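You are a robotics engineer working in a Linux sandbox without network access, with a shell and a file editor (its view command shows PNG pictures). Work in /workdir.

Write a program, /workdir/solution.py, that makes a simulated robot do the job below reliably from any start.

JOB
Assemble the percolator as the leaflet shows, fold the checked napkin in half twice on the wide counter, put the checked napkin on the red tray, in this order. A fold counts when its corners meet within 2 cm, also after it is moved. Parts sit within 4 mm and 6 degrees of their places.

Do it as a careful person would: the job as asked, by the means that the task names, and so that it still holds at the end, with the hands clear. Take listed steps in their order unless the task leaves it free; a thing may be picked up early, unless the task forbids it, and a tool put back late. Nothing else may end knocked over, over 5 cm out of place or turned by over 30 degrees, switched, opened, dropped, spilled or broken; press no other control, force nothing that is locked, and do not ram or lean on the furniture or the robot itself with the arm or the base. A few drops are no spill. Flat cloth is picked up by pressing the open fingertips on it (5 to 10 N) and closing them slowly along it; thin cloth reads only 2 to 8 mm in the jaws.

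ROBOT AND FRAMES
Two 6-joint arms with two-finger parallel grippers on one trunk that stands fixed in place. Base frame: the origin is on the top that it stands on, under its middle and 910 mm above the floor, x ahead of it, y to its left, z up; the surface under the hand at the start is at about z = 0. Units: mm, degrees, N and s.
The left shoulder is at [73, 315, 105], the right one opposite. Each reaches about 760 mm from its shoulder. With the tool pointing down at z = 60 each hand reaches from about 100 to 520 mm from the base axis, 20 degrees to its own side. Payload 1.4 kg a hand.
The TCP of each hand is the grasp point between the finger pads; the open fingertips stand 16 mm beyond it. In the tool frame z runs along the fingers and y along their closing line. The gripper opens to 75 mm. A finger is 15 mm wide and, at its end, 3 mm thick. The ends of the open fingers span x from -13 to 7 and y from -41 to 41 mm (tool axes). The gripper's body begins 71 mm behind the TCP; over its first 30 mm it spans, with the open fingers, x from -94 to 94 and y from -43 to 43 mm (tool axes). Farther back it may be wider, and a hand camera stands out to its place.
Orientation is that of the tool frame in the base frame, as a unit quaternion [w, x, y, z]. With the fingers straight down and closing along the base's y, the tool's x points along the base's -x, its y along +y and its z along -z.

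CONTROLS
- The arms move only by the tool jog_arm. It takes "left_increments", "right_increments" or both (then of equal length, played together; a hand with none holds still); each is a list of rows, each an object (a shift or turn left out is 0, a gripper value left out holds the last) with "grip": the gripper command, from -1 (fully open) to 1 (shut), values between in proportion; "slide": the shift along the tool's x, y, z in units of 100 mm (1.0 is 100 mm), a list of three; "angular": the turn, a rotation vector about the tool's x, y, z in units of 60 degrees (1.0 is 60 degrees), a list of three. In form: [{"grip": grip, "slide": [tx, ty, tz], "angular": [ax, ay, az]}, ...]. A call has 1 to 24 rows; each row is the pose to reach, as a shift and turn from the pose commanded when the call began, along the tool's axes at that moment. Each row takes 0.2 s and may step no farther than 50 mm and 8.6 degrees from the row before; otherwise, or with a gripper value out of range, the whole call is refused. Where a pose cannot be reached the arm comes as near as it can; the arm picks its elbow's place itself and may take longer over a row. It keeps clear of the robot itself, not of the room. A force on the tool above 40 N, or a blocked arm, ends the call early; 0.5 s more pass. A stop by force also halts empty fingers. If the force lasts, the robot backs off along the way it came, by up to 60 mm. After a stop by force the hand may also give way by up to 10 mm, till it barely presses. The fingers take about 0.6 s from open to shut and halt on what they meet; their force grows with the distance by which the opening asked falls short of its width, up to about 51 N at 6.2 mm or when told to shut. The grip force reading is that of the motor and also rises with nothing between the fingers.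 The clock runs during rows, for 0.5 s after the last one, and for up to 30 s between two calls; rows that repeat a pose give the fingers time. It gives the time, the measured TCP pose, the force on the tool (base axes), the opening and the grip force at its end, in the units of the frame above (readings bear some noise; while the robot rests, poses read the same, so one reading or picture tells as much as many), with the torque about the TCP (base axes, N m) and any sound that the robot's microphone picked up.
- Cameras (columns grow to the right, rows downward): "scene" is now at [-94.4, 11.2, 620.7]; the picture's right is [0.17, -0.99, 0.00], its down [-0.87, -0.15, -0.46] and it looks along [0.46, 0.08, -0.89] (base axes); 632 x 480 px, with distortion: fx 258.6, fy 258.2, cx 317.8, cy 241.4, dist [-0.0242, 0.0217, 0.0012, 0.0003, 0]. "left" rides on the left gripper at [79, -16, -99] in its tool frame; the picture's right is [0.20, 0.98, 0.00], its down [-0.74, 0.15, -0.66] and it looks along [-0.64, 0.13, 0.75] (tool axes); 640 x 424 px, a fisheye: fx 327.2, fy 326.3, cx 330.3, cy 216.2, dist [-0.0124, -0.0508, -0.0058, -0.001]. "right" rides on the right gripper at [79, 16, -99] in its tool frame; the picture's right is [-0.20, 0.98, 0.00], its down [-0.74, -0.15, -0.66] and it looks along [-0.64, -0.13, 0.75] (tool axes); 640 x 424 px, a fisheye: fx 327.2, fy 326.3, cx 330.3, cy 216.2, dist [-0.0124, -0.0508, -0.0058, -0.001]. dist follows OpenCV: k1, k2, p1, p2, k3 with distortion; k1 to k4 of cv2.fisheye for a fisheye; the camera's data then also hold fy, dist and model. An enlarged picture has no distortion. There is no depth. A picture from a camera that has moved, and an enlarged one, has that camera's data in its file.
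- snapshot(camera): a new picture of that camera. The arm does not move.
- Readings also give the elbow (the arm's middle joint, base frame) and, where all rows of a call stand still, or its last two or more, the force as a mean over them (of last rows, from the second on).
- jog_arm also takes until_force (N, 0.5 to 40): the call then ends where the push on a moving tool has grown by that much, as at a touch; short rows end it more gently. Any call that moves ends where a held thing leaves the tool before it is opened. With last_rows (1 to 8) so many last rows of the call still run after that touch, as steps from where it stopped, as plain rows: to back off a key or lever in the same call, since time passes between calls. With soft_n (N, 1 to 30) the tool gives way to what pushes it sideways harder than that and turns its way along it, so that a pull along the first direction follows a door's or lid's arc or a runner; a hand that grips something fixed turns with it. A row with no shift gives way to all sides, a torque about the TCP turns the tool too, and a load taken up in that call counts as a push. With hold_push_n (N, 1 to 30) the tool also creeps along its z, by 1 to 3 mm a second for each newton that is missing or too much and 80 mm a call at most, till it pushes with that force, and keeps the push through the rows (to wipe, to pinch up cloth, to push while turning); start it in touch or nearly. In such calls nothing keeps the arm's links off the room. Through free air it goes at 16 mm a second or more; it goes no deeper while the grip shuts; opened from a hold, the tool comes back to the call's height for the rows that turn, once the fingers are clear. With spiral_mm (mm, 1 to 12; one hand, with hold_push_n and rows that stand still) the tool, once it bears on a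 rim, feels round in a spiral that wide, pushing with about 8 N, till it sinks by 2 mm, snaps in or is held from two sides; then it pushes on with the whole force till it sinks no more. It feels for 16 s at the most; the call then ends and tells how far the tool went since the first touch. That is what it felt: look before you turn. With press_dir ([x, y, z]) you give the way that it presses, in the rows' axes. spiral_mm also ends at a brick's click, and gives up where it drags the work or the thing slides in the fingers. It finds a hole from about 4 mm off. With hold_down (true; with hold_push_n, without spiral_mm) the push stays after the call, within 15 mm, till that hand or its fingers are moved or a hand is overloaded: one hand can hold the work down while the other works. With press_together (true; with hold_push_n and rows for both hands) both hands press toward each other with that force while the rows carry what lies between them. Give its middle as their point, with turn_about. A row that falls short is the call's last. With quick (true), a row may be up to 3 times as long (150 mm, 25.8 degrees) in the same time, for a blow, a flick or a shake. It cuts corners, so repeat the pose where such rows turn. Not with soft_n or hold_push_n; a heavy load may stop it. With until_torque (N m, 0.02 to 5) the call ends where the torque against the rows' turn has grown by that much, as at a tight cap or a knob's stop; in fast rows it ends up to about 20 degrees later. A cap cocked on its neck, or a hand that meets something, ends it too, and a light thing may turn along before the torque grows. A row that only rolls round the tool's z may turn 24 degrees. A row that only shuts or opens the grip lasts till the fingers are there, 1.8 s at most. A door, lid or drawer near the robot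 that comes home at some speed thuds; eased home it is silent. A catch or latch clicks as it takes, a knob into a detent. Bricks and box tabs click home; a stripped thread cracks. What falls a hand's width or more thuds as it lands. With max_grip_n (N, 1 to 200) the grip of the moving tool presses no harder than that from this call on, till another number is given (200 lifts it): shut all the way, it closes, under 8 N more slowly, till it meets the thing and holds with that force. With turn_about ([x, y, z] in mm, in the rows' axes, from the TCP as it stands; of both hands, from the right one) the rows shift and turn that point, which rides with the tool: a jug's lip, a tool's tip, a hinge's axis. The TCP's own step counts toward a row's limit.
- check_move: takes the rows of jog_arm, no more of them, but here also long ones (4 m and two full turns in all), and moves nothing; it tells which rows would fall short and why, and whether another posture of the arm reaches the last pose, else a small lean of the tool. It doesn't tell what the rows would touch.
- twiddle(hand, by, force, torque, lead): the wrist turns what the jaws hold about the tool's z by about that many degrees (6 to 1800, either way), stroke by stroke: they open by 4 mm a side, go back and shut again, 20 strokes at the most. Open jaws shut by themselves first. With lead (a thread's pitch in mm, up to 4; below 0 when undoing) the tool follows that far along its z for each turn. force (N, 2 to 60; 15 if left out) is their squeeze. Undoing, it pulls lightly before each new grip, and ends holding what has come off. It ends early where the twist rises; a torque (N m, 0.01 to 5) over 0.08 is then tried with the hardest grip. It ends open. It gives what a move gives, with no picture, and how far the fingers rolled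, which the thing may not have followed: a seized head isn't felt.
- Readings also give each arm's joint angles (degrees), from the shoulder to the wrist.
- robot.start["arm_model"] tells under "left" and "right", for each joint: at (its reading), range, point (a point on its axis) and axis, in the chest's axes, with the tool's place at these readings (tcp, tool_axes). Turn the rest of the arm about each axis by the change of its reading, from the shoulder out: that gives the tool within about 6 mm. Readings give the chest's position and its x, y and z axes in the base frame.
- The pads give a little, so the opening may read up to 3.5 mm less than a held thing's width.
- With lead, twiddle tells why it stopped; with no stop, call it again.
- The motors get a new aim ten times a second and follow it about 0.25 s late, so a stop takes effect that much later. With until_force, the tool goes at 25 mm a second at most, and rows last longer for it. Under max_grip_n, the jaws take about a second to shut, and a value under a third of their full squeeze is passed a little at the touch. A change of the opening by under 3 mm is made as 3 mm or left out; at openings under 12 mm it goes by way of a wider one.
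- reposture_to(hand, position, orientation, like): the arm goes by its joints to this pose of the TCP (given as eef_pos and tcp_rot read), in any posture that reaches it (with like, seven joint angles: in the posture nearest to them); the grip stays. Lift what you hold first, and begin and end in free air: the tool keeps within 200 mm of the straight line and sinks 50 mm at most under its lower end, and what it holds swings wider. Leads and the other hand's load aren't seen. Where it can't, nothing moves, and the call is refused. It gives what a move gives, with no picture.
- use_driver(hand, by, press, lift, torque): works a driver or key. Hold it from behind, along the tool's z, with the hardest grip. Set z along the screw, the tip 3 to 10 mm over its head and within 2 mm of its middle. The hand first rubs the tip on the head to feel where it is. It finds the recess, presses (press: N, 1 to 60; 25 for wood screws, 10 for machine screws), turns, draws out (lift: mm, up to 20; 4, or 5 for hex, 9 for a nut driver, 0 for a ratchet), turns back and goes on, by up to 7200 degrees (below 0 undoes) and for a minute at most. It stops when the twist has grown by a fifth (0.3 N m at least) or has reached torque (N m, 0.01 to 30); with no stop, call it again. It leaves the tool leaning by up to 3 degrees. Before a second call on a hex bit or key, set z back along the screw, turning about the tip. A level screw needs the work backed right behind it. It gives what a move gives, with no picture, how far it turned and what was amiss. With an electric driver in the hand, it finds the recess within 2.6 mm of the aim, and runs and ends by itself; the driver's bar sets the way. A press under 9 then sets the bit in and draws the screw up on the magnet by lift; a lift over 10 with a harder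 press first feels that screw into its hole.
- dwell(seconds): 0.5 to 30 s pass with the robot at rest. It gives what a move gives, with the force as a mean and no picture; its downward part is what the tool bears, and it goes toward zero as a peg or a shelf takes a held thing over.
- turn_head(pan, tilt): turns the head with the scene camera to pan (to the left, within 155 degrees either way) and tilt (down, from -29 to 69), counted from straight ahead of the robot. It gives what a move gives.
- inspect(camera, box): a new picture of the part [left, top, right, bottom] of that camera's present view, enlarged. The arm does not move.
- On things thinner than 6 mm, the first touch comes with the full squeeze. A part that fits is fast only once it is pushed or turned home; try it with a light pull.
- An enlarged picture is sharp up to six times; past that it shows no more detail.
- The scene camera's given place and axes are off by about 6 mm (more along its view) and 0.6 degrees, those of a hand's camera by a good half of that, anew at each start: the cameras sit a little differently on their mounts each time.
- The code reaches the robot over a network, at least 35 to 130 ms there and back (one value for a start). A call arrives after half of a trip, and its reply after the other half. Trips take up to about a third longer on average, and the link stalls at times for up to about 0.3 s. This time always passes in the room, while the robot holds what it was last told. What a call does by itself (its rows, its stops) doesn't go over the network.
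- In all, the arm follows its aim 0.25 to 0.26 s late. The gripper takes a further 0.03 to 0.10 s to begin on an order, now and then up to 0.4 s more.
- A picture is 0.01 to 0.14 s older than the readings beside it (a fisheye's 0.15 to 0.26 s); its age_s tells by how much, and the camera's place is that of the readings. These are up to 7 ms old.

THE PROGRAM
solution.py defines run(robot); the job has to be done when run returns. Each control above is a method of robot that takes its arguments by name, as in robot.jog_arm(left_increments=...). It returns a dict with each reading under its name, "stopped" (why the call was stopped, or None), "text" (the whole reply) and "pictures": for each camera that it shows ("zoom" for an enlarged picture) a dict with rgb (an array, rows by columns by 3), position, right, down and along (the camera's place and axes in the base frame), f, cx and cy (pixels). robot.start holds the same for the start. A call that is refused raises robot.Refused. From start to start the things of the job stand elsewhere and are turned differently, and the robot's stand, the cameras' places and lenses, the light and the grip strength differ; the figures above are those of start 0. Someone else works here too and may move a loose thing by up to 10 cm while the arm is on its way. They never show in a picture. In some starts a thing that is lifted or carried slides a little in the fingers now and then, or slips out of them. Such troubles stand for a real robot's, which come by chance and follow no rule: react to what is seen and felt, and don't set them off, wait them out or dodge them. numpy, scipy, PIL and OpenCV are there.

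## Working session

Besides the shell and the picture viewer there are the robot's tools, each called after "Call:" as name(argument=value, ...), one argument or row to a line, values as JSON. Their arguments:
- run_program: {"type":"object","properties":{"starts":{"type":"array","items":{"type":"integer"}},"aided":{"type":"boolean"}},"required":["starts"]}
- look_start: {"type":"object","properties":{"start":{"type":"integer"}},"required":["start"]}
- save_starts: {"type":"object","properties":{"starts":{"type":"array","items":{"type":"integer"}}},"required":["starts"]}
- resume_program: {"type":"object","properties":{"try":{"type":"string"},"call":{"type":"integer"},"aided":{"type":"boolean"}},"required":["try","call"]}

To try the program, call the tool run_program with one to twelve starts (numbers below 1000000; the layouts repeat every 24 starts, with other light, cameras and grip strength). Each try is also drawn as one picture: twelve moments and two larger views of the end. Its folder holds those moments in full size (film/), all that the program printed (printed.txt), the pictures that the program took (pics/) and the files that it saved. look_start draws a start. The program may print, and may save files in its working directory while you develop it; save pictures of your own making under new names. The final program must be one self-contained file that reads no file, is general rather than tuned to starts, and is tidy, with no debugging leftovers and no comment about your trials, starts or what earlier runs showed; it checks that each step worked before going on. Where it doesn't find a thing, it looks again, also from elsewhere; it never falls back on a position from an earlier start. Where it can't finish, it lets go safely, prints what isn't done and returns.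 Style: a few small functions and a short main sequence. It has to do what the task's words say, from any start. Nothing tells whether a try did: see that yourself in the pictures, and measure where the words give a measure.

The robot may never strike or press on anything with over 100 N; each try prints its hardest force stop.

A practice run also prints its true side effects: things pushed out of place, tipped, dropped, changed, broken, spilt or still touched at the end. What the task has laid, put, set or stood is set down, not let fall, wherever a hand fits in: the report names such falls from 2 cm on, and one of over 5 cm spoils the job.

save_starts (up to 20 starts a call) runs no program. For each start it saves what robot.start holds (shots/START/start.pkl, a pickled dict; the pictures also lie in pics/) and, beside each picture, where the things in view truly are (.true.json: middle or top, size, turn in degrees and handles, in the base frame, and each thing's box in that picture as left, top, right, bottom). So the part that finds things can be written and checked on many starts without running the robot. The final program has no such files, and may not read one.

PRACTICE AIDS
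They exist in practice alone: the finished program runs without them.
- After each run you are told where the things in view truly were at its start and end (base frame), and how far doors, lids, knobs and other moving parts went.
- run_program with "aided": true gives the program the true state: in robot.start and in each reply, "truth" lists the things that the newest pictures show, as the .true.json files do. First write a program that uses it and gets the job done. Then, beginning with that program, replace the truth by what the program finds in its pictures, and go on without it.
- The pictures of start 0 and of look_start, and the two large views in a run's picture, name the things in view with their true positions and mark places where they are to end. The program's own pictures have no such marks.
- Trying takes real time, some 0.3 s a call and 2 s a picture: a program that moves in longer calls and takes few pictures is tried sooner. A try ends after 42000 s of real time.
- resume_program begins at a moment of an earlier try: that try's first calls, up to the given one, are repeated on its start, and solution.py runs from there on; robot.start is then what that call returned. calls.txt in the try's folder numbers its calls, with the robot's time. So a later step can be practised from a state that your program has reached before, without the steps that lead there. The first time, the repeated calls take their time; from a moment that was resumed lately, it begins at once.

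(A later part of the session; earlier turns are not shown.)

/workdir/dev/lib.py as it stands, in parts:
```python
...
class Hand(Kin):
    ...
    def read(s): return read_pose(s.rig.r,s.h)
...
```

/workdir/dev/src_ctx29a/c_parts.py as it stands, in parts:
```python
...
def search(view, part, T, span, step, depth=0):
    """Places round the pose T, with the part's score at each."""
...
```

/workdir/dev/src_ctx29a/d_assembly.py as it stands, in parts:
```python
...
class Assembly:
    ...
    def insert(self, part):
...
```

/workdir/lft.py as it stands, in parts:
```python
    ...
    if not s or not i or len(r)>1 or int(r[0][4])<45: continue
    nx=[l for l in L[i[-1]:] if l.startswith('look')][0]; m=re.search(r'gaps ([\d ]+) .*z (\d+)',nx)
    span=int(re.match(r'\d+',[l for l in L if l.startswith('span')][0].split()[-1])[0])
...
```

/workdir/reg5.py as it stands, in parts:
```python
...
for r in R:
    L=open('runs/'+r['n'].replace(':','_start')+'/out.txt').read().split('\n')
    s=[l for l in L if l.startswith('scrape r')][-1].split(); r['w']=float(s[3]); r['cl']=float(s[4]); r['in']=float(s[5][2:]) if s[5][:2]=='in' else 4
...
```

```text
truly, parts that move: microwave door turns from 0 (shut) to 100 (open) degrees: 0 at the start, 0 to 0 on the way, 0 at the end; microwave time dial turns from 0 (shut) to 330 (open) degrees: 0 at the start, 0 to 0 on the way, 0 at the end; microwave stop button slides from 0 (shut) to 2 (open) mm: -0 at the start, -0 to -0 on the way, -0 at the end; microwave start button slides from 0 (shut) to 2 (open) mm: -0 at the start, -0 to -0 on the way, -0 at the end; toaster cancel button slides from 0 (shut) to 2 (open) mm: -0 at the start, -0 to -0 on the way, -0 at the end; microwave turntable turns from 0 (shut) to 90 (open) degrees: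 0 at the start, 0 to 0 on the way, 0 at the end; toaster browning dial turns from 0 (shut) to 250 (open) degrees: 100 at the start, 100 to 100 on the way, 100 at the end

start 190: the program ran to its end; ended at 308 s after 233 calls; force stops 0; side effects: none; picture: runs/177_start190/film.png
truly, at the start (base frame, mm): percolator middle [402.0, 104.0, 58.0], turned -158.0 degrees; pump stem middle [337.0, 450.0, 56.0], turned 35.0 degrees; coil spring middle [316.0, 368.0, 12.0], turned 35.0 degrees; coffee strainer middle [230.0, 383.0, 22.0], turned 35.0 degrees; spreader disc middle [305.0, 275.0, 10.0], turned 35.0 degrees; percolator lid middle [403.0, 352.0, 24.0], turned 35.0 degrees; checked napkin middle [356.0, -162.0, 0.0], its own corners [[171.0, 7.0, 1.0], [190.0, -336.0, 1.0], [531.0, -324.0, 1.0], [513.0, 19.0, 1.0]], 100% lying open; wide counter top [400.0, 70.0, 0.0], turned -90.0 degrees; red tray top [322.0, 367.0, 4.0], turned 35.0 degrees; microwave door middle [481.0, -493.0, 144.0], turned to 0.0 degrees (shut 0.0, open 100.0); red tray middle [322.0, 367.0, 6.0], turned 35.0 degrees; microwave time dial middle [236.0, -468.0, 149.0], turned to 0.0 degrees (shut 0.0, open 330.0); microwave stop button middle [258.0, -477.0, 47.0], slid to -0.0 (shut 0.0, open 2.0); microwave start button middle [214.0, -477.0, 47.0], slid to -0.0 (shut 0.0, open 2.0); orange t-shirt middle [195.0, 794.0, 2.0], its own corners (two of the hem, then the upper outer ends) [[362.0, 1025.0, 2.0], [29.0, 1025.0, 2.0], [-57.0, 679.0, 3.0], [447.0, 679.0, 3.0]], the middle of its top edge [195.0, 591.0, 2.0], 100% lying open; microwave turntable middle [472.0, -663.0, 49.0], turned to 0.0 degrees (shut 0.0, open 90.0)
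truly, at the end (base frame, mm): percolator middle [402.0, 104.0, 58.0], turned -158.0 degrees; pump stem middle [337.0, 450.0, 56.0], turned 35.0 degrees; coil spring middle [316.0, 368.0, 12.0], turned 35.0 degrees; coffee strainer middle [230.0, 383.0, 22.0], turned 35.0 degrees; spreader disc middle [305.0, 275.0, 10.0], turned 35.0 degrees; percolator lid middle [403.0, 352.0, 24.0], turned 35.0 degrees; checked napkin middle [357.0, -180.0, 4.0], its own corners [[284.0, -258.0, 5.0], [285.0, -261.0, 1.0], [278.0, -257.0, 2.0], [287.0, -262.0, 12.0]], 28% lying open; wide counter top [400.0, 70.0, 0.0], turned -90.0 degrees; red tray top [322.0, 367.0, 4.0], turned 35.0 degrees; microwave time dial middle [236.0, -468.0, 149.0], turned to 0.0 degrees (shut 0.0, open 330.0); microwave door middle [481.0, -493.0, 144.0], turned to 0.0 degrees (shut 0.0, open 100.0); microwave stop button middle [258.0, -477.0, 47.0], slid to -0.0 (shut 0.0, open 2.0); glass dish middle [425.0, -678.0, 296.0], turned 180.0 degrees; red tray middle [322.0, 367.0, 6.0], turned 35.0 degrees; microwave start button middle [214.0, -477.0, 47.0], slid to -0.0 (shut 0.0, open 2.0)
truly, parts that move: microwave door turns from 0 (shut) to 100 (open) degrees: 0 at the start, 0 to 0 on the way, 0 at the end; microwave time dial turns from 0 (shut) to 330 (open) degrees: 0 at the start, 0 to 0 on the way, 0 at the end; microwave stop button slides from 0 (shut) to 2 (open) mm: -0 at the start, -0 to -0 on the way, -0 at the end; microwave start button slides from 0 (shut) to 2 (open) mm: -0 at the start, -0 to -0 on the way, -0 at the end; microwave turntable turns from 0 (shut) to 90 (open) degrees: 0 at the start, 0 to 0 on the way, 0 at the end; toaster cancel button slides from 0 (shut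) to 2 (open) mm: -0 at the start, -0 to -0 on the way, -0 at the end; toaster lever slides from 0 (shut) to 76 (open) mm: -0 at the start, -0 to -0 on the way, -0 at the end; toaster browning dial turns from 0 (shut) to 250 (open) degrees: 100 at the start, 100 to 100 on the way, 100 at the end

start 191: the program ran to its end; ended at 323 s after 250 calls; force stops 0; side effects: none; picture: runs/177_start191/film.png
truly, at the start (base frame, mm): percolator middle [350.0, 80.0, 58.0], turned 179.0 degrees; pump stem middle [251.0, 299.0, 56.0], turned 170.0 degrees; coil spring middle [323.0, 344.0, 12.0], turned 170.0 degrees; coffee strainer middle [374.0, 272.0, 22.0], turned 170.0 degrees; spreader disc middle [396.0, 403.0, 10.0], turned 170.0 degrees; percolator lid middle [272.0, 415.0, 24.0], turned 170.0 degrees; checked napkin middle [400.0, -146.0, 0.0], its own corners [[220.0, 28.0, 1.0], [229.0, -316.0, 1.0], [571.0, -312.0, 1.0], [562.0, 31.0, 1.0]], 100% lying open; wide counter top [400.0, 70.0, 0.0], turned -90.0 degrees; red tray top [320.0, 348.0, 4.0], turned 170.0 degrees; red tray middle [320.0, 348.0, 6.0], turned 170.0 degrees; microwave door middle [481.0, -493.0, 144.0], turned to 0.0 degrees (shut 0.0, open 100.0); microwave time dial middle [236.0, -468.0, 149.0], turned to 0.0 degrees (shut 0.0, open 330.0); microwave stop button middle [258.0, -477.0, 47.0], slid to -0.0 (shut 0.0, open 2.0); microwave start button middle [214.0, -477.0, 47.0], slid to -0.0 (shut 0.0, open 2.0); percolator leaflet middle [717.0, 97.0, 133.0], turned -101.0 degrees; microwave turntable middle [472.0, -663.0, 49.0], turned to 0.0 degrees (shut 0.0, open 90.0)
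truly, at the end (base frame, mm): percolator middle [350.0, 80.0, 58.0], turned 179.0 degrees; pump stem middle [251.0, 299.0, 56.0], turned 170.0 degrees; coil spring middle [323.0, 344.0, 12.0], turned 170.0 degrees; coffee strainer middle [374.0, 272.0, 22.0], turned 170.0 degrees; spreader disc middle [396.0, 403.0, 10.0], turned 170.0 degrees; percolator lid middle [272.0, 415.0, 24.0], turned 170.0 degrees; checked napkin middle [351.0, -166.0, 5.0], its own corners [[271.0, -237.0, 3.0], [271.0, -239.0, 1.0], [265.0, -236.0, 1.0], [261.0, -242.0, 1.0]], 27% lying open; wide counter top [400.0, 70.0, 0.0], turned -90.0 degrees; red tray top [320.0, 348.0, 4.0], turned 170.0 degrees; microwave time dial middle [236.0, -468.0, 149.0], turned to 0.0 degrees (shut 0.0, open 330.0); microwave door middle [481.0, -493.0, 144.0], turned to 0.0 degrees (shut 0.0, open 100.0); red tray middle [320.0, 348.0, 6.0], turned 170.0 degrees; microwave stop button middle [258.0, -477.0, 47.0], slid to -0.0 (shut 0.0, open 2.0); microwave start button middle [214.0, -477.0, 47.0], slid to -0.0 (shut 0.0, open 2.0); glass dish middle [425.0, -678.0, 296.0], turned 180.0 degrees
truly, parts that move: microwave door turns from 0 (shut) to 100 (open) degrees: 0 at the start, 0 to 0 on the way, 0 at the end; microwave time dial turns from 0 (shut) to 330 (open) degrees: 0 at the start, 0 to 0 on the way, 0 at the end; microwave stop button slides from 0 (shut) to 2 (open) mm: -0 at the start, -0 to -0 on the way, -0 at the end; microwave start button slides from 0 (shut) to 2 (open) mm: -0 at the start, -0 to -0 on the way, -0 at the end; microwave turntable turns from 0 (shut) to 90 (open) degrees: 0 at the start, 0 to 0 on the way, 0 at the end; toaster cancel button slides from 0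 (shut) to 2 (open) mm: -0 at the start, -0 to -0 on the way, -0 at the end; toaster browning dial turns from 0 (shut) to 250 (open) degrees: 100 at the start, 100 to 100 on the way, 100 at the end; toaster lever slides from 0 (shut) to 76 (open) mm: -0 at the start, -0 to -0 on the way, -0 at the end
```

```bash
cd /workdir && cat > tb.py <<'E'
import sys,re; a=sys.argv[1]; sys.argv=['x',a]; sys.path.insert(0,'.')
from reg5 import *
for r in R:
    L=open('runs/'+r['n'].replace(':','_start')+'/out.txt').read().split('\n'); i=[k for k,l in enumerate(L) if l.startswith('down')][-1]
    g=[max(map(int,re.search(r'gaps ([\d ]+)',l)[1].split())) for l in L[i:] if l.startswith('look') and 'gaps' in l]
    print(r['n'],'g',*g[:1],*g[1:][-1:],'| x%.0f y%.0f'%(r['x'],r['y']),'nr%d nl%d t%d'%(r['nr'],r['nl'],r['tries']),*['%s%d'%(k,r[k]) for k in 'a b dN in span sk cl e0 e1'.split()],'ear'*(r['tool'][1][2]>4))
print('x %.1f±%.1f y %.1f±%.1f'%tuple(f([r[k] for r in R]) for k in 'xy' for f in (np.mean,np.std)))
E
python3 tb.py 177; python3 - <<'E'
import cv2,glob,numpy as np
ims=[]
for d in sorted(glob.glob('runs/177_start*')):
    im=cv2.resize(cv2.imread(d+'/s999_z.jpg')[20:460,60:580],(260,220)); cv2.putText(im,d[-3:],(2,16),0,.6,(0,0,255),2); ims.append(im)
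cv2.imwrite('pics/m.png',np.vstack([np.hstack(ims[i:i+4]) for i in range(0,12,4)]))
E
```

```text
177:180 g 12 | x-4 y0 nr1 nl1 t1 a29 b9 dN-9 in6 span125 sk28 cl55 e0-6 e16 
177:181 g 15 | x-2 y2 nr1 nl1 t1 a26 b14 dN-4 in11 span111 sk17 cl55 e013 e116 
177:182 g 24 | x-19 y6 nr1 nl1 t1 a39 b10 dN-19 in6 span117 sk30 cl53 e04 e19 ear
177:183 g 19 | x-8 y-2 nr1 nl1 t1 a26 b7 dN-4 in9 span127 sk9 cl55 e03 e1-6 ear
177:184 g 23 | x-16 y2 nr1 nl1 t1 a39 b13 dN-17 in6 span132 sk44 cl53 e04 e16 
177:185 g 14 | x4 y-4 nr1 nl1 t1 a24 b6 dN-3 in5 span124 sk14 cl53 e02 e1-5 
177:186 g 16 | x-2 y-11 nr1 nl2 t1 a21 b5 dN0 in7 span128 sk8 cl56 e0-6 e13 
177:187 g 12 | x3 y-2 nr1 nl1 t1 a24 b6 dN-3 in6 span118 sk13 cl56 e08 e1-1 
177:188 g 15 | x0 y-4 nr1 nl1 t1 a25 b4 dN-1 in6 span136 sk6 cl58 e02 e1-1 
177:189 g 13 | x4 y-2 nr1 nl1 t1 a22 b10 dN0 in10 span121 sk19 cl55 e0-2 e1-11 
177:190 g 14 | x-4 y-1 nr1 nl1 t1 a24 b3 dN-3 in5 span128 sk7 cl54 e01 e1-3 ear
177:191 g 11 | x2 y-2 nr1 nl1 t1 a26 b7 dN-5 in4 span127 sk15 cl55 e06 e11 
x -3.5±7.1 y -1.5±3.9
```

View /workdir/pics/m.png

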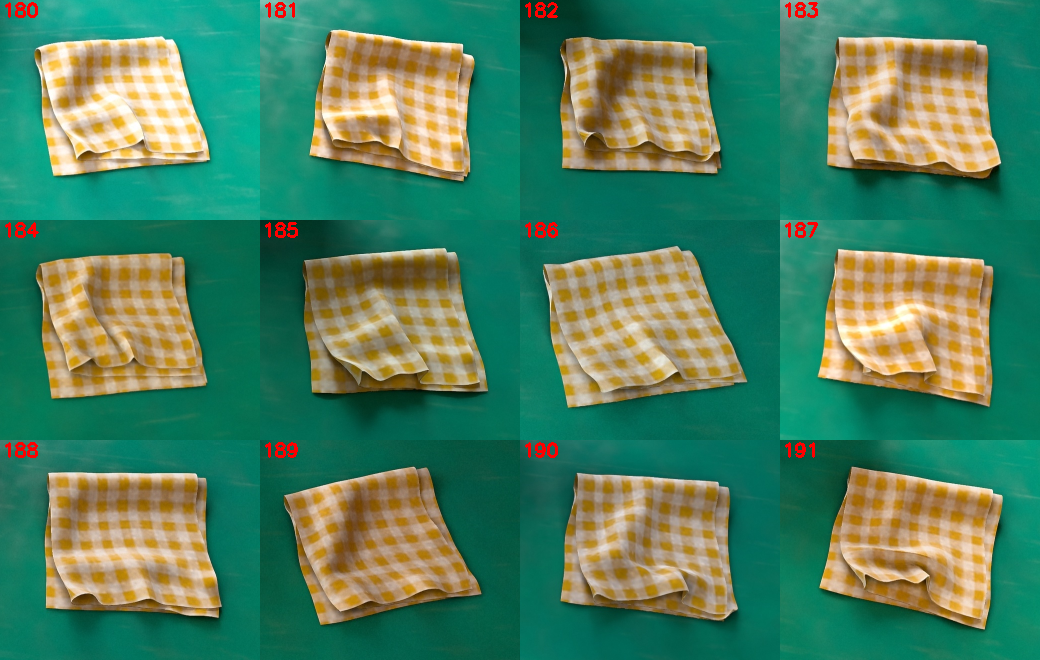

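```bash
cd /workdir && cat dev/src/f_folding.py
```

```text
# ---------------------------------------------------------------- handling the napkin

PRESS = 9  # the force of the fingertips on the cloth
LEVEL = -1  # the tilt at which both fingers bear about alike once they press
RIDGE = 50  # the opening with which the middle of the napkin is pinched
BEYOND = {'left': 1.5, 'right': -0.5}  # how far past the middle that is; the lower layer's corner is to stay uncovered
LANDING = 275  # x of the fingertips when they have laid a fold down
ON_CLOTH = lattice(range(-30, 11, 5), [LEVEL], [0])
IN_AIR = lattice(range(-30, 51, 5), range(-10, 61, 10), [0])
AT_CORNER = {'left': lattice((25, 35), [-8.2], (40, 50)), 'right': lattice([0], [-6.6], [-31])}
BITE, SCRAPE = {'left': 38, 'right': 46}, 10  # the opening and the force with which a corner is scraped up
ASIDE = {'left': 6, 'right': -3.5}  # how far left of the corner that begins, as a leaning hand creeps to the right
DRAG = {'left': 3, 'right': 7}  # how far the open hand goes at least before it shuts
LYING = np.array([172, 159])  # how long the lying half looks on its right and left side when the corners will meet
UNROLL = 23  # how far a corner unrolls from the jaws when they open
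LIFT = 130  # how high the corners are held while the crease forms
SIDE = 343  # of the open napkin
AMPLE = 22  # room for a hand


def slanted(arm, p, forward, lean, tilt, swing):
    """The pose with the tips at p that closes along `forward` turned by the swing, tilts that way and leans inward."""
    yaw = heading(forward) + swing
    return tilted(tips_at(p, yaw - 90 * arm.sign, lean), towards(yaw), tilt)


def upper_side(T):
    """The way from the lower finger of a tilted hand to the upper one."""
    return T[:3, 1] * np.sign(T[2, 1])


def plan_hands(points, forward, wishes, stances, posts):
    """For both hands, the stances (lean, tilt, skew) nearest to the wished ones that leave them room; and that room."""
    rooms, bodies, costs = [], [], []
    for arm, p in points.items():
        room, body = zip(*(arm.clearance(slanted(arm, p, forward, *stance), posts) for stance in stances))
        rooms.append(np.array(room))
        bodies.append(np.array(body))
        costs.append(np.sum(((stances - wishes[arm]) / [20, 15, 12]) ** 2, 1) + 0.5 * np.maximum(15 - rooms[-1], 0))
    a, b = bodies[0][:, None, :, None], bodies[1][:, None]
    apart = np.min(norm(a[..., :3] - b[..., :3]) - a[..., 3] - b[..., 3], (2, 3))
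    i, j = np.unravel_index(np.argmin(costs[0][:, None] + costs[1] + 0.5 * np.maximum(30 - apart, 0)), apart.shape)
    return dict(zip(points, stances[[i, j]])), min(rooms[0][i], rooms[1][j], apart[i, j])


def roomiest(arm, poses, posts):
    """The room that the hand has in the best of the poses, earlier ones preferred, and the index of that one."""
    best = (-np.inf, 0)
    for i, T in enumerate(poses):
        if best[0] < AMPLE - i:
            best = max(best, (min(arm.clearance(T, posts)[0], AMPLE) - i, i))
    return best


def motion(centre, move, angle):
    """A level motion that turns things about the centre and shifts them."""
    return rigid(about_z(angle), centre + move) @ rigid(p=-centre)


def oblong_room(poses, half, posts):
    """The room between the posts and an oblong with these half sides at the poses (x, y, heading)."""
    room = np.inf
    for place, radius, _ in posts:
        d = (place[0] - poses[..., 0] + 1j * (place[1] - poses[..., 1])) * np.exp(-1j * np.radians(poses[..., 2]))
        dx, dy = np.abs(d.real) - half[0], np.abs(d.imag) - half[1]
        room = np.minimum(room, np.hypot(np.maximum(dx, 0), np.maximum(dy, 0)) + np.minimum(np.maximum(dx, dy), 0) - radius)
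    return room


class Napkin:
    """Where the napkin lies, and the ways of sliding it."""

    def __init__(self, rig):
        self.rig = rig
        self.posts = self.seen = self.rim = self.corners = None

    def look(self, near=None):
        """Find the napkin, on the counter's right part or near a given place."""
        self.seen = overview(self.rig, COUNTER if near is None else plane(near - 200, near + 200, 1, 2))
        self.rim = silhouette(self.seen)
        self.corners = corners_of(self.seen, self.rim)
        self.C = report(self)  # dbg
        if near is not None and norm(self.middle - near) > 70:
            self.look(self.middle)

    def survey(self, near=None):
        """Begin a step with the hands clear, and with a new look at the napkin and at what stands round it."""
        self.rig.withdraw()
        self.look(near)
        self.posts, self.rig.on_cloth = obstacles(self.rig), True

    @property
    def folds(self):
        """How often the napkin is folded, by its size."""
        errors = np.abs(np.sort(self.sides) - SIDE / np.array([[1, 1], [2, 1], [2, 2]])).max(1)
        if errors.min() > 55:
            raise Trouble('the napkin does not lie flat and square')
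        return errors.argmin()

    @property
    def middle(self):
        return self.corners.mean(0)

    @property
    def forward(self):
        near_left, near_right, far_right, far_left = self.corners
        return unit(far_left - near_left + far_right - near_right)

    @property
    def sides(self):
        """The napkin's lengths away from the robot and across."""
        edges = norm(self.corners - np.roll(self.corners, 1, 0))
        return np.array([edges[::2].mean(), edges[1::2].mean()])

    @property
    def barriers(self):
        """The posts that the lying napkin can run into."""
        bases = [(arm.base + [0, y, 0], 50 - abs(y) / 4, 0) for arm in self.rig.arms for y in (-65, 0, 65)]
        return self.posts[:1] + self.posts[-3:] + bases

    def edge(self, p, way):
        """The point where the napkin ends, going that way from p."""
        offsets = self.rim - p
        reach = offsets[np.abs(offsets @ np.cross(way, UP)) < 25] @ way
        return p + way * np.median(reach[reach > 0])

    def check(self, arms, sigma):
        if not all(calibrate(arm, self.seen, sigma) for arm in arms):
            raise Trouble('the napkin is not where it was seen')

    def approach(self, arm, p, yaws, motions, width, force):
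        """Press the open fingers on the cloth at p, in the pose that leaves the hand most room during the motions."""
        rig, poses = self.rig, [tips_at(p, yaw, lean) for yaw in yaws for lean in (0, -15, 15, -30, 30)]
        rooms = [min(arm.clearance(M @ T, self.posts)[0] for M in [np.eye(4), rigid(p=UP * 30), *motions]) for T in poses]
        best = np.argmax(np.minimum(rooms, 20) - [60 * T[2, 2] - 0.02 * arm.solve(T)[1] for T in poses])
        say('  approach', arm.side, p[:2], yaws[best // 5], best % 5, rooms[best])  # dbg
        if rooms[best] < -10:
            raise Trouble('there is no room for the hand')
        rig.go({arm: arm.swing(arm.raised(poses[best], 210))}, width=width)
        rig.go({arm: arm.raised(poses[best], 110)})
        self.check([arm], 3)
        rig.go({arm: arm.raised(poses[best], 55)}, step=25)
        rig.settle({arm: shift(poses[best], UP * 22)}, 2, step=25)
        rig.touch(arm, p[2] + 1, force, 10)

    def slide(self, arm, p, motions, yaws=np.arange(0, 360, 15)):
        """Press on the cloth at p and take it through the motions; its layers keep their places on each other."""
        self.approach(arm, p, yaws, motions[::-3], 75, PRESS)
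        arm.log = []  # dbg
        first = arm.pose
        for M in [*motions, motions[-1]]:
            self.rig.level([arm], PRESS)
            step = motion(arm.tip, (apply(M @ first, TIP) - arm.tip) * FLAT, np.degrees(gap(arm.pose, M @ first)[5]))
            self.rig.go({arm: step @ arm.pose}, 12, 5, hold_push_n=PRESS, press_dir=downward(arm), hold_down=True)
        say('  slid', (gap(first, arm.pose) * [1, 1, 1, 57, 57, 57])[[0, 1, 5]].round(), len(arm.log))  # dbg
        self.rig.go({arm: shift(arm.pose, UP * 45)}, step=15)
        self.rig.rise(arm, 200)

    def arrange(self, half, hands, places, cost):
        """Slide the napkin to a place (x, y, heading) of low cost where each hand has room in one of its poses on it."""
        def worth(place):
            T = rigid(about_z(place[2]), place * FLAT)
            room = min(oblong_room(place, half, self.barriers) + 20, AMPLE)
            for arm, poses in hands.items():
                room = min(room, roomiest(arm, T @ poses, self.posts)[0]) if room > -20 else room
            return room - cost(place)

        goal = max(places, key=worth)
        for margin in (8, 12, 16, 24, 32):
            length, width = self.sides
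            now = at_height(self.middle, heading(self.forward) + 90 * (length < 0.75 * width))
            say('arr', *now.round().astype(int), round(worth(now)), '>', *goal.astype(int), round(worth(goal)))  # dbg
            if worth(now) > worth(goal) - margin:
                return
            change = goal - now + UP * 5 * np.clip((goal - now)[2] / 3, -1, 1)
            motions = [motion(self.middle, step * FLAT, step[2]) for step in np.linspace(0, change, int(norm(change) / 11) + 3)[1:]]
            self.slide(self.rig.right, self.middle, motions, now[2] + (np.arange(0, 360, 30) if half[0] == half[1] else np.array([90, 270, 290])))
            self.look()
        raise Trouble('the napkin does not slide to where there is room')


class Folding:
    """Folds the napkin by pinching it up along its middle with both hands and laying it down doubled."""

    def __init__(self, napkin):
        self.rig, self.napkin = napkin.rig, napkin

    def grips(self):
        """The points near the middle of the left and right edge at which the hands pinch."""
        napkin = self.napkin
        near_left, near_right, far_right, far_left = napkin.corners
        across = unit(2 * unit(near_left - near_right + far_left - far_right) + np.cross(UP, napkin.forward))
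        return {arm: napkin.edge(napkin.middle + napkin.forward * BEYOND[arm.side], across * arm.sign) - across * arm.sign * 16 for arm in self.rig.arms}

    def route(self, grips, forward, stances, steps):
        """The hands' poses at each step (ahead, height, tilt) from the grip points, each planned from the one before."""
        paths = {arm: [] for arm in grips}
        for ahead, height, tilts in steps:
            points = {arm: p + forward * ahead + UP * height for arm, p in grips.items()}
            wishes = {arm: (stances[arm][0], tilt, 0) for arm, tilt in zip(grips, np.broadcast_to(tilts, 2))}
            stances, room = plan_hands(points, forward, wishes, IN_AIR, self.napkin.posts)
            if room < 8: say('  tight', ahead, height, *stances.values(), room)  # dbg
            for arm in grips:
                paths[arm].append(slanted(arm, points[arm], forward, *stances[arm]))
        return paths

    def descend(self, grips, stances):
        """Bring the open hands just over the grip points, checking on the way that they see the napkin where it was."""
        rig, forward = self.rig, self.napkin.forward
        paths = self.route(grips, forward, stances, [(0, 80, 0), (0, 130, 0), (0, 240, 30)])
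        low = {arm: slanted(arm, grips[arm], forward, *stances[arm]) for arm in grips}
        rig.go({arm: arm.swing(path[2]) for arm, path in paths.items()}, width=75)
        rig.go({arm: path[1] for arm, path in paths.items()})
        for arm in grips:
            if not arm.mount.any():
                arm.find_mount()
        self.napkin.check(grips, 0.5)
        rig.go({arm: [paths[arm][0], shift(low[arm], UP * 30)] for arm in grips}, step=25, width=RIDGE)
        self.napkin.check(grips, 0.5)
        rig.settle({arm: shift(T, UP * 10) for arm, T in low.items()}, 1.2, step=25)

    def pinch(self):
        """Press the fingertips on the cloth, gather a ridge between them, shut them on it, and raise it."""
        rig, arms = self.rig, self.rig.arms
        span, parted = rig.left.tip - rig.right.tip, 0
        gathered(self.napkin, 0)  # dbg
        for arm in arms:
            arm.log = []  # dbg
            rig.touch(arm, 0, PRESS, 8, hold_down=True)
        for width in (RIDGE - 10, RIDGE - 20):
            rig.level(arms, PRESS)
            gathered(self.napkin, 1)  # dbg
            crept = np.clip(norm(span) - norm(rig.left.tip - rig.right.tip), 0, 10)  # the soft wrists give as they press
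            parted += crept
            apart = {arm: inv(arm.pose) @ shift(arm.pose, unit(span) * arm.sign * crept) for arm in arms}
            rig.jog({arm: [jog_row(apart[arm], width + more) for more in (10, 5, 0, 0)] for arm in arms},
                    hold_push_n=PRESS, press_dir=downward(*arms), hold_down=True)
        gathered(self.napkin, 1)  # dbg
        for arm in arms:
            rig.push(arm, 1, 10)
        while not rig.jog(dict.fromkeys(arms, [jog_row(np.eye(4), 0)] * 3)):
            pass
        gathered(self.napkin, 1); say('pinch', *[arm.width for arm in arms])  # dbg
        rig.go({arm: shift(arm.pose, UP * 45 + unit(span) * arm.sign * (3 - parted)) for arm in arms}, step=15)
        gathered(self.napkin, 2)  # dbg
        if min(arm.width for arm in arms) < 1:
            raise Trouble('the fingers catch no cloth')

    def touch_down(self):
        """Feel for the lying cloth, as the hands' heights are not known well where they lay it down."""
        for arm in self.rig.arms:
            self.rig.touch(arm, 3, 2, 6)

    def let_go(self, forward, stances):
        """Raise the upper fingers of the tilted hands off the cloth, and draw the lower ones out from under it."""
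        rig = self.rig
        opened = {arm: shift(arm.pose, 18 * upper_side(arm.pose)) for arm in rig.arms}
        rig.go(opened, step=8, width=38)
        close(rig.right, 'e')  # dbg
        clear = {arm: apply(T, TIP) - 25 * unit(T[:3, 2] * FLAT) for arm, T in opened.items()}
        rig.go(self.route(clear, forward, stances, [(0, 10, 45), (-10, 30, 45), (20, 145, 45)]), step=15)

    def landing(self):
        """The place between the pot and the microwave where a fold is laid down."""
        pot, (wall, radius, _) = self.napkin.posts[0][0], self.napkin.posts[-1]
        return np.array([LANDING, min((pot[1] - 44 + wall[1] + radius) / 2, -150), 0])

    def first_fold(self):
        """Pinch the napkin up along its middle till both halves hang, and lay it down doubled."""
        rig, napkin, hang = self.rig, self.napkin, SIDE / 2 - 10
        now = at_height(napkin.middle, heading(napkin.forward))
        hands = {arm: [slanted(arm, about_z(-now[2]) @ (p - napkin.middle), towards(0), lean, LEVEL, 0) for lean in (-10, 0, -25, 10)]
                 for arm, p in self.grips().items()}
        napkin.arrange((175, 175), hands, now + lattice(range(-150, 1, 15), range(-120, 61, 15), [0]),
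                       lambda place: 0.06 * norm(place - now))
        keep(rig)  # dbg
        grips, forward = self.grips(), napkin.forward
        stances, room = plan_hands(grips, forward, dict.fromkeys(grips, (0, LEVEL, 0)), ON_CLOTH, napkin.posts)
        say('stances', *stances.values(), room)  # dbg
        self.descend(grips, stances)
        self.pinch()
        grips = {arm: p + np.cross(UP, forward) * arm.sign * 4 for arm, p in grips.items()}
        rig.go(self.route(grips, forward, stances, [(0, 70, 0), (0, 110, 10), (0, hang + 20, 30)]), step=15)
        half = norm(np.subtract(*grips.values())) / 2
        hang_log(rig, 'h')  # dbg
        ends = {arm: self.landing() + [0, arm.sign * half, 0] for arm in grips}
        steps = [(hang + 45, hang + 20, 40), (hang + 25, hang, 40), (hang - 20, hang - 20, 40), (hang - 60, hang - 52, 40), (10, 20, 45), (0, 13, 45)]
        paths = self.route(ends, towards(0), stances, steps)
        rig.go({arm: path[0] for arm, path in paths.items()}, step=15)
        hang_log(rig, 'i')  # dbg
        rig.go({arm: path[1:] for arm, path in paths.items()}, step=15)
        hang_log(rig, 'j')  # dbg
        self.touch_down()
        rig.settle({arm: shift(path[-1], [0, -4 * arm.sign, 0]) for arm, path in paths.items()}, 2.5, step=10)
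        hang_log(rig, 'k'); say('hang', *LOG); LOG.clear()  # dbg
        self.let_go(towards(0), stances)

    def second_fold(self):
        """Turn the doubled napkin lengthwise, take its far corners, draw it out a little, and lay them on the near ones."""
        rig, napkin, arms = self.rig, self.napkin, self.rig.arms[::-1]
        hands = {arm: [slanted(arm, [160, arm.sign * 75, 0], towards(0), *stance) for stance in AT_CORNER[arm.side]] for arm in arms}
        napkin.arrange((175, 88), hands, lattice((280, 295, 310), range(-260, -110, 10), (0, 8, 16, 24)),
                       lambda place: norm((place - self.landing() - [20, 25, 0]) * [0.3, 0.05, 0.4]))
        keep(rig)  # dbg
        corners = [Corner(napkin, arm, place) for arm, place in zip(arms, napkin.corners[2:])]
        grips = {corner.arm: corner.take() for corner in corners}
        rel(napkin, 'held', rig.right.tip, rig.left.tip); keep(rig, 'held', napkin.corners, napkin.C, napkin.posts, FIRST, list(grips.values()))  # dbg
        Flip(self, grips, corners[0].inset).run()

    def fold(self, number):
        """Make the first or the second fold, unless it is there already, and check it."""
        self.napkin.survey()
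        if self.napkin.folds < number:
            (self.first_fold, self.second_fold)[self.napkin.folds]()
            self.napkin.look()
        if self.napkin.folds < number:
            raise Trouble('the fold has not formed')


class Flip:
    """Turns the far half over by its held corners. Where the crease forms decides whether the corners meet."""

    def __init__(self, folding, grips, inset):
        self.folding, self.rig, self.grips, self.inset = folding, folding.rig, grips, inset
        self.forward, self.stances = folding.napkin.forward, dict.fromkeys(grips, (30, 0, 0))
        self.corner = folding.napkin.corners[1] + self.forward * 130  # the loose corner of the lying half
        self.span = self.trail = None  # between the hands; how far the right one is ahead of that corner and left of it
        self.slack = np.array([-2.0, 3.0])  # by how much the right and the left hand keep inside the usual arc

    def look(self, within):
        """Follow the lying half by its near corners, and tell where the crease's ends are if they show."""
        middle = self.corner + about_z(45) @ self.forward * 120
        view = self.rig.scene(middle[0] + np.array([-150, 130]), middle[1] + np.array([-150, 150]))
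        seen = layers(view, plane(middle - 180, middle + 180, 1, 1))
        rim, ways = silhouette(seen, 0.03), [about_z(angle) @ self.forward for angle in (-145, 135, -40, 40)]
        corner, other, *crease = (p if stands_free(seen, p := outermost(rim, way), way) else p * np.nan for way in ways)
        if norm(corner - self.corner) < within:
            self.corner = corner
        if abs(norm(other - corner) - 165) < 12:
            self.forward = towards(heading(other - corner) - 93)
        warp(self, view, crease, self.excess(crease))  # dbg
        return crease

    def excess(self, crease):
        """How much too long the lying half is on the right and on the left; a hidden end is taken to be like the other."""
        sides = crease - self.corner
        excess = sides @ (unit(sides[0]) if np.isfinite(sides).all() else self.forward) - LYING
        known = np.abs(excess) < 45
        return np.where(known, excess, excess[known].sum())

    def follow(self, within):
        """Look, and keep to the line on which the cloth trails, as a pull to the side would turn the lying half."""
        self.look(within)
        self.trail = (self.rig.right.tip - self.corner) @ np.c_[self.forward, np.cross(UP, self.forward)]

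    def lead(self, steps):
        """Take the held corners through the steps (ahead of the lying corner, height, tilt)."""
        left, paths = np.cross(UP, self.forward), {arm: [] for arm in self.grips}
        skew = self.trail[1] / self.trail[0] - self.inset / 135
        for step in steps:
            inward = unit(self.forward * (SIDE / 2 - step[0]) - UP * (step[1] - 15))
            ends = self.corner + left * (self.inset + skew * step[0]) + [0 * UP, left * self.span + UP * 8] + np.outer(self.slack, inward)
            for arm, path in self.folding.route(dict(zip(paths, ends)), self.forward, self.stances, [step]).items():
                paths[arm] += path
        self.rig.go(paths, step=12)
        self.rig.settle({arm: path[-1] for arm, path in paths.items()}, 3, step=12)

    def taut_span(self):
        """Part the hands till the cloth between them tugs at the resting one."""
        left, right = self.rig.arms
        way = unit(left.tip - right.tip)
        for step in range(14):
            rest = right.tip
            self.rig.go({left: shift(left.pose, way * 5)})
            LOG.append(f'{(left.tip - right.tip) @ way:.0f}' + f'+{(right.tip - rest) @ way:.1f}' * int(abs((right.tip - rest) @ way) > 0.25))  # dbg
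            if step and (right.tip - rest) @ way > 0.7:
                break
        return norm(left.tip - right.tip)

    def draw_out(self):
        """Drag the napkin forward by its raised end. How it trails tells more of how far in from its side it is held."""
        closer = {arm: p - np.cross(UP, self.forward) * (arm.sign * 6 + 14) for arm, p in self.grips.items()}
        self.rig.go(self.folding.route(closer, self.forward, self.stances, [(5, 60, 20), (30, 100, 30), (75, LIFT - 4, 40)]), step=12)
        self.span = self.taut_span() - 11
        say('span', *LOG[:1], *LOG[-3:]); LOG.clear()  # dbg
        self.follow(100)
        self.inset += np.clip((self.trail[1] - self.span) / 6 + 18.5, -3, 11)

    def turn_over(self):
        self.lead([(160, LIFT, 30)])
        self.follow(50)
        self.lead([(113, 99, 30), (74, 65, 40)])
        self.lead([(43, 34, 40), (UNROLL + (self.span - 115) / 8, 15, (20, 40))])
        return self.excess(self.look(25))

    def let_go(self):
        """One hand after the other opens a little and combs its corner out."""
        rig = self.rig
        for arm in rig.arms:
            rig.go({arm: shift(arm.pose, 9 * upper_side(arm.pose))}, step=4, width=20)
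            points = {other: other.tip + np.cross(UP, self.forward) * other.sign * 28 for other in rig.arms}
            rig.go({arm: self.folding.route(points, self.forward, self.stances, [(-35, 0, 30), (-38, 35, 30)])[arm]}, step=10)
            where(rig, self.forward, 'p', arm)  # dbg
        rig.go(self.folding.route({arm: arm.tip for arm in rig.arms}, self.forward, self.stances, [(30, 120, 45)]), step=15)

    def run(self):
        self.draw_out()
        ahead = np.clip(self.trail[0], 225, 255)
        for attempt in range(3):
            excess = self.turn_over()
            if attempt == 2 or max(abs(excess[0]), abs(excess[1] - excess[0]) / 2) < 16:
                break
            self.lead([(75, 65, 30), (160, LIFT - 10, 30)])
            self.slack = self.slack - np.clip(excess * 0.3, -6, 6)
            self.lead([(230, LIFT - 10, 30), (ahead + 10 + self.slack[0], LIFT, 40)])
        self.rig.go(self.folding.route({arm: arm.tip for arm in self.grips}, self.forward, self.stances, [(0, 0, 40)]))
        rig = self.rig; hand(rig.right, 'd'); hand(rig.left, 'd'); say('lay', *LOG); rel(self.folding.napkin, 'down', rig.right.tip); keep(rig, 'down', self.forward)  # dbg
        self.let_go()


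class Corner:
    """A far corner of the doubled napkin, and the hand that takes it."""

    def __init__(self, napkin, arm, place):
        self.rig, self.napkin, self.arm, self.place = napkin.rig, napkin, arm, place
        self.bite, stances = BITE[arm.side], AT_CORNER[arm.side]
        room, best = roomiest(arm, [slanted(arm, place - napkin.forward * 12, napkin.forward, *stance) for stance in stances], napkin.posts)
        if room < 0:
            raise Trouble('there is no room for the hand')
        self.stance = stances[best]
        self.out = about_z(self.stance[2]) @ napkin.forward
        self.inset = None  # how far in from the napkin's side the right hand holds it

    def pose(self, distance, z):
        """The hand's pose at the height z, with the open outer finger that far beyond the corner."""
        p = self.place + self.out * (distance - self.bite / 2) + np.cross(UP, self.out) * ASIDE[self.arm.side]
        return self.arm.raised(slanted(self.arm, p, self.napkin.forward, *self.stance), z)

    @property
    def slope(self):
        """The tilt that the hand really has; it nears zero as the inner finger comes down on the cloth."""
        closing = self.arm.pose[:3, 1]
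        return np.degrees(np.arcsin(closing[2] * np.sign(closing @ self.out)))

    def locate(self):
        """Find the counter's height and the corner's place from close by."""
        rig, arm = self.rig, self.arm
        above = self.pose(15, 45)
        rig.go({arm: shift(above, -15 * above[:3, 0] * FLAT)}, step=10, width=self.bite)
        self.place = corner_seen(arm, self.place, self.out, 50)
        rig.settle({arm: self.pose(15, 18)}, 3, step=15)
        rig.touch(arm, 0, 4, 8)
        with suppress(Trouble):
            self.place = corner_seen(arm, self.place, self.out, 40)
        if rig.robot.truth and arm is rig.right: FIRST.setdefault('map', (self.place - nap(rig)[0][0]) * FLAT)  # dbg
        rig.go({arm: shift(arm.pose, UP * 25)}, step=10)
        return self.place

    def drag(self, distances, widths):
        arm = self.arm
        rows = [jog_row(inv(arm.pose) @ shift(arm.pose, -self.out * d), width) for d, width in zip(distances, widths)]
        self.rig.jog({arm: rows}, hold_push_n=SCRAPE, press_dir=downward(arm), hold_down=True)

    def scrape(self):
        """Sweep the corner into the jaws. The soft wrist, bent by the drag, keeps the outer finger under both layers."""
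        rig, arm = self.rig, self.arm
        rig.settle({arm: self.pose(5, 8)}, step=10)
        rig.push(arm, SCRAPE, 6, hold_down=True)
        start = arm.tip
        self.log = [round((start - self.place) @ self.out + self.bite / 2), round((start - self.place) @ np.cross(UP, self.out))]; note = lambda: self.log.append((round(10 * self.slope), round((start - arm.tip) @ self.out), round((arm.tip - self.place) @ np.cross(UP, self.out))))  # dbg
        for _ in range(10):
            if (start - arm.tip) @ self.out < (DRAG[arm.side] if self.slope > -3.7 else 14):
                self.drag((3, 6, 9), [None] * 3)
        note(); close(arm, 'a' if arm is rig.right else 'A')  # dbg
        self.drag(np.arange(1, 7) * 1.5, self.bite - np.arange(1, 7) * 4)
        note(); close(arm, 'b' if arm is rig.right else 'B')  # dbg
        rig.jaws(arm, 0, 0)

    def depth(self, seen):
        """How far in from the side the lifted corner is held; the cloth's edge then falls back less beside the jaws."""
        ahead, aside = np.moveaxis((seen.grid - self.arm.tip) @ np.c_[self.out, np.cross(UP, self.out) * self.arm.sign], -1, 0)
        near, far = (np.mean(seen.counter[(np.abs(ahead) < 50) & (np.abs(aside - y) < 9)]) for y in (-2, 50))
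        return np.clip(26 - 63 * (far - near), -4, 22)

    def is_held(self):
        """Lift the corner and look whether a layer has stayed behind."""
        rig, arm = self.rig, self.arm
        rig.go({arm: shift(arm.pose, UP * 35 + self.out * 20)}, step=10)
        rig.go({arm: self.pose(-35, 50)}, step=10)
        seen = layers(arm.look(), plane(arm.tip - 110, arm.tip + 110, 1, 1))
        cleared = (self.place - outermost(silhouette(seen, 0.015), self.out)) @ self.out
        self.inset = self.depth(seen)
        say('scrape', arm.side[0], str(self.log).replace(' ', ''), arm.width, round(cleared), f'in{self.inset:.0f}' * (arm is rig.right), ints(in_tool(self.napkin)) * (arm is rig.right)); close(arm, 'c' if arm is rig.right else 'C')  # dbg
        return arm.width > 1.3 and cleared > (23 if arm is rig.left else 32)

    def take(self):
        """Get hold of the corner with all its layers, lean the hand out of the other's way, and tell where it is."""
        rig, arm = self.rig, self.arm
        rig.go({arm: arm.swing(self.pose(15, 220))}, width=self.bite)
        rig.go({arm: self.pose(15, 120)})
        calibrate(arm, self.napkin.seen, 2)
        home = self.locate()
        for _ in range(5):
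            self.scrape()
            if self.is_held():
                self.place, self.stance = home, (30, 0, self.stance[2] / 2)
                rig.go({arm: self.pose(self.bite / 2 - 40, 20)}, step=10)
                return home - self.out * 40
            rig.go({arm: self.pose(-11, 8)}, step=8)
            self.stance = self.stance * [1, 0, 1] + [0, max(self.stance[1], -6.5), 0]
            self.locate()
        raise Trouble('the fingers do not catch the corner')
```

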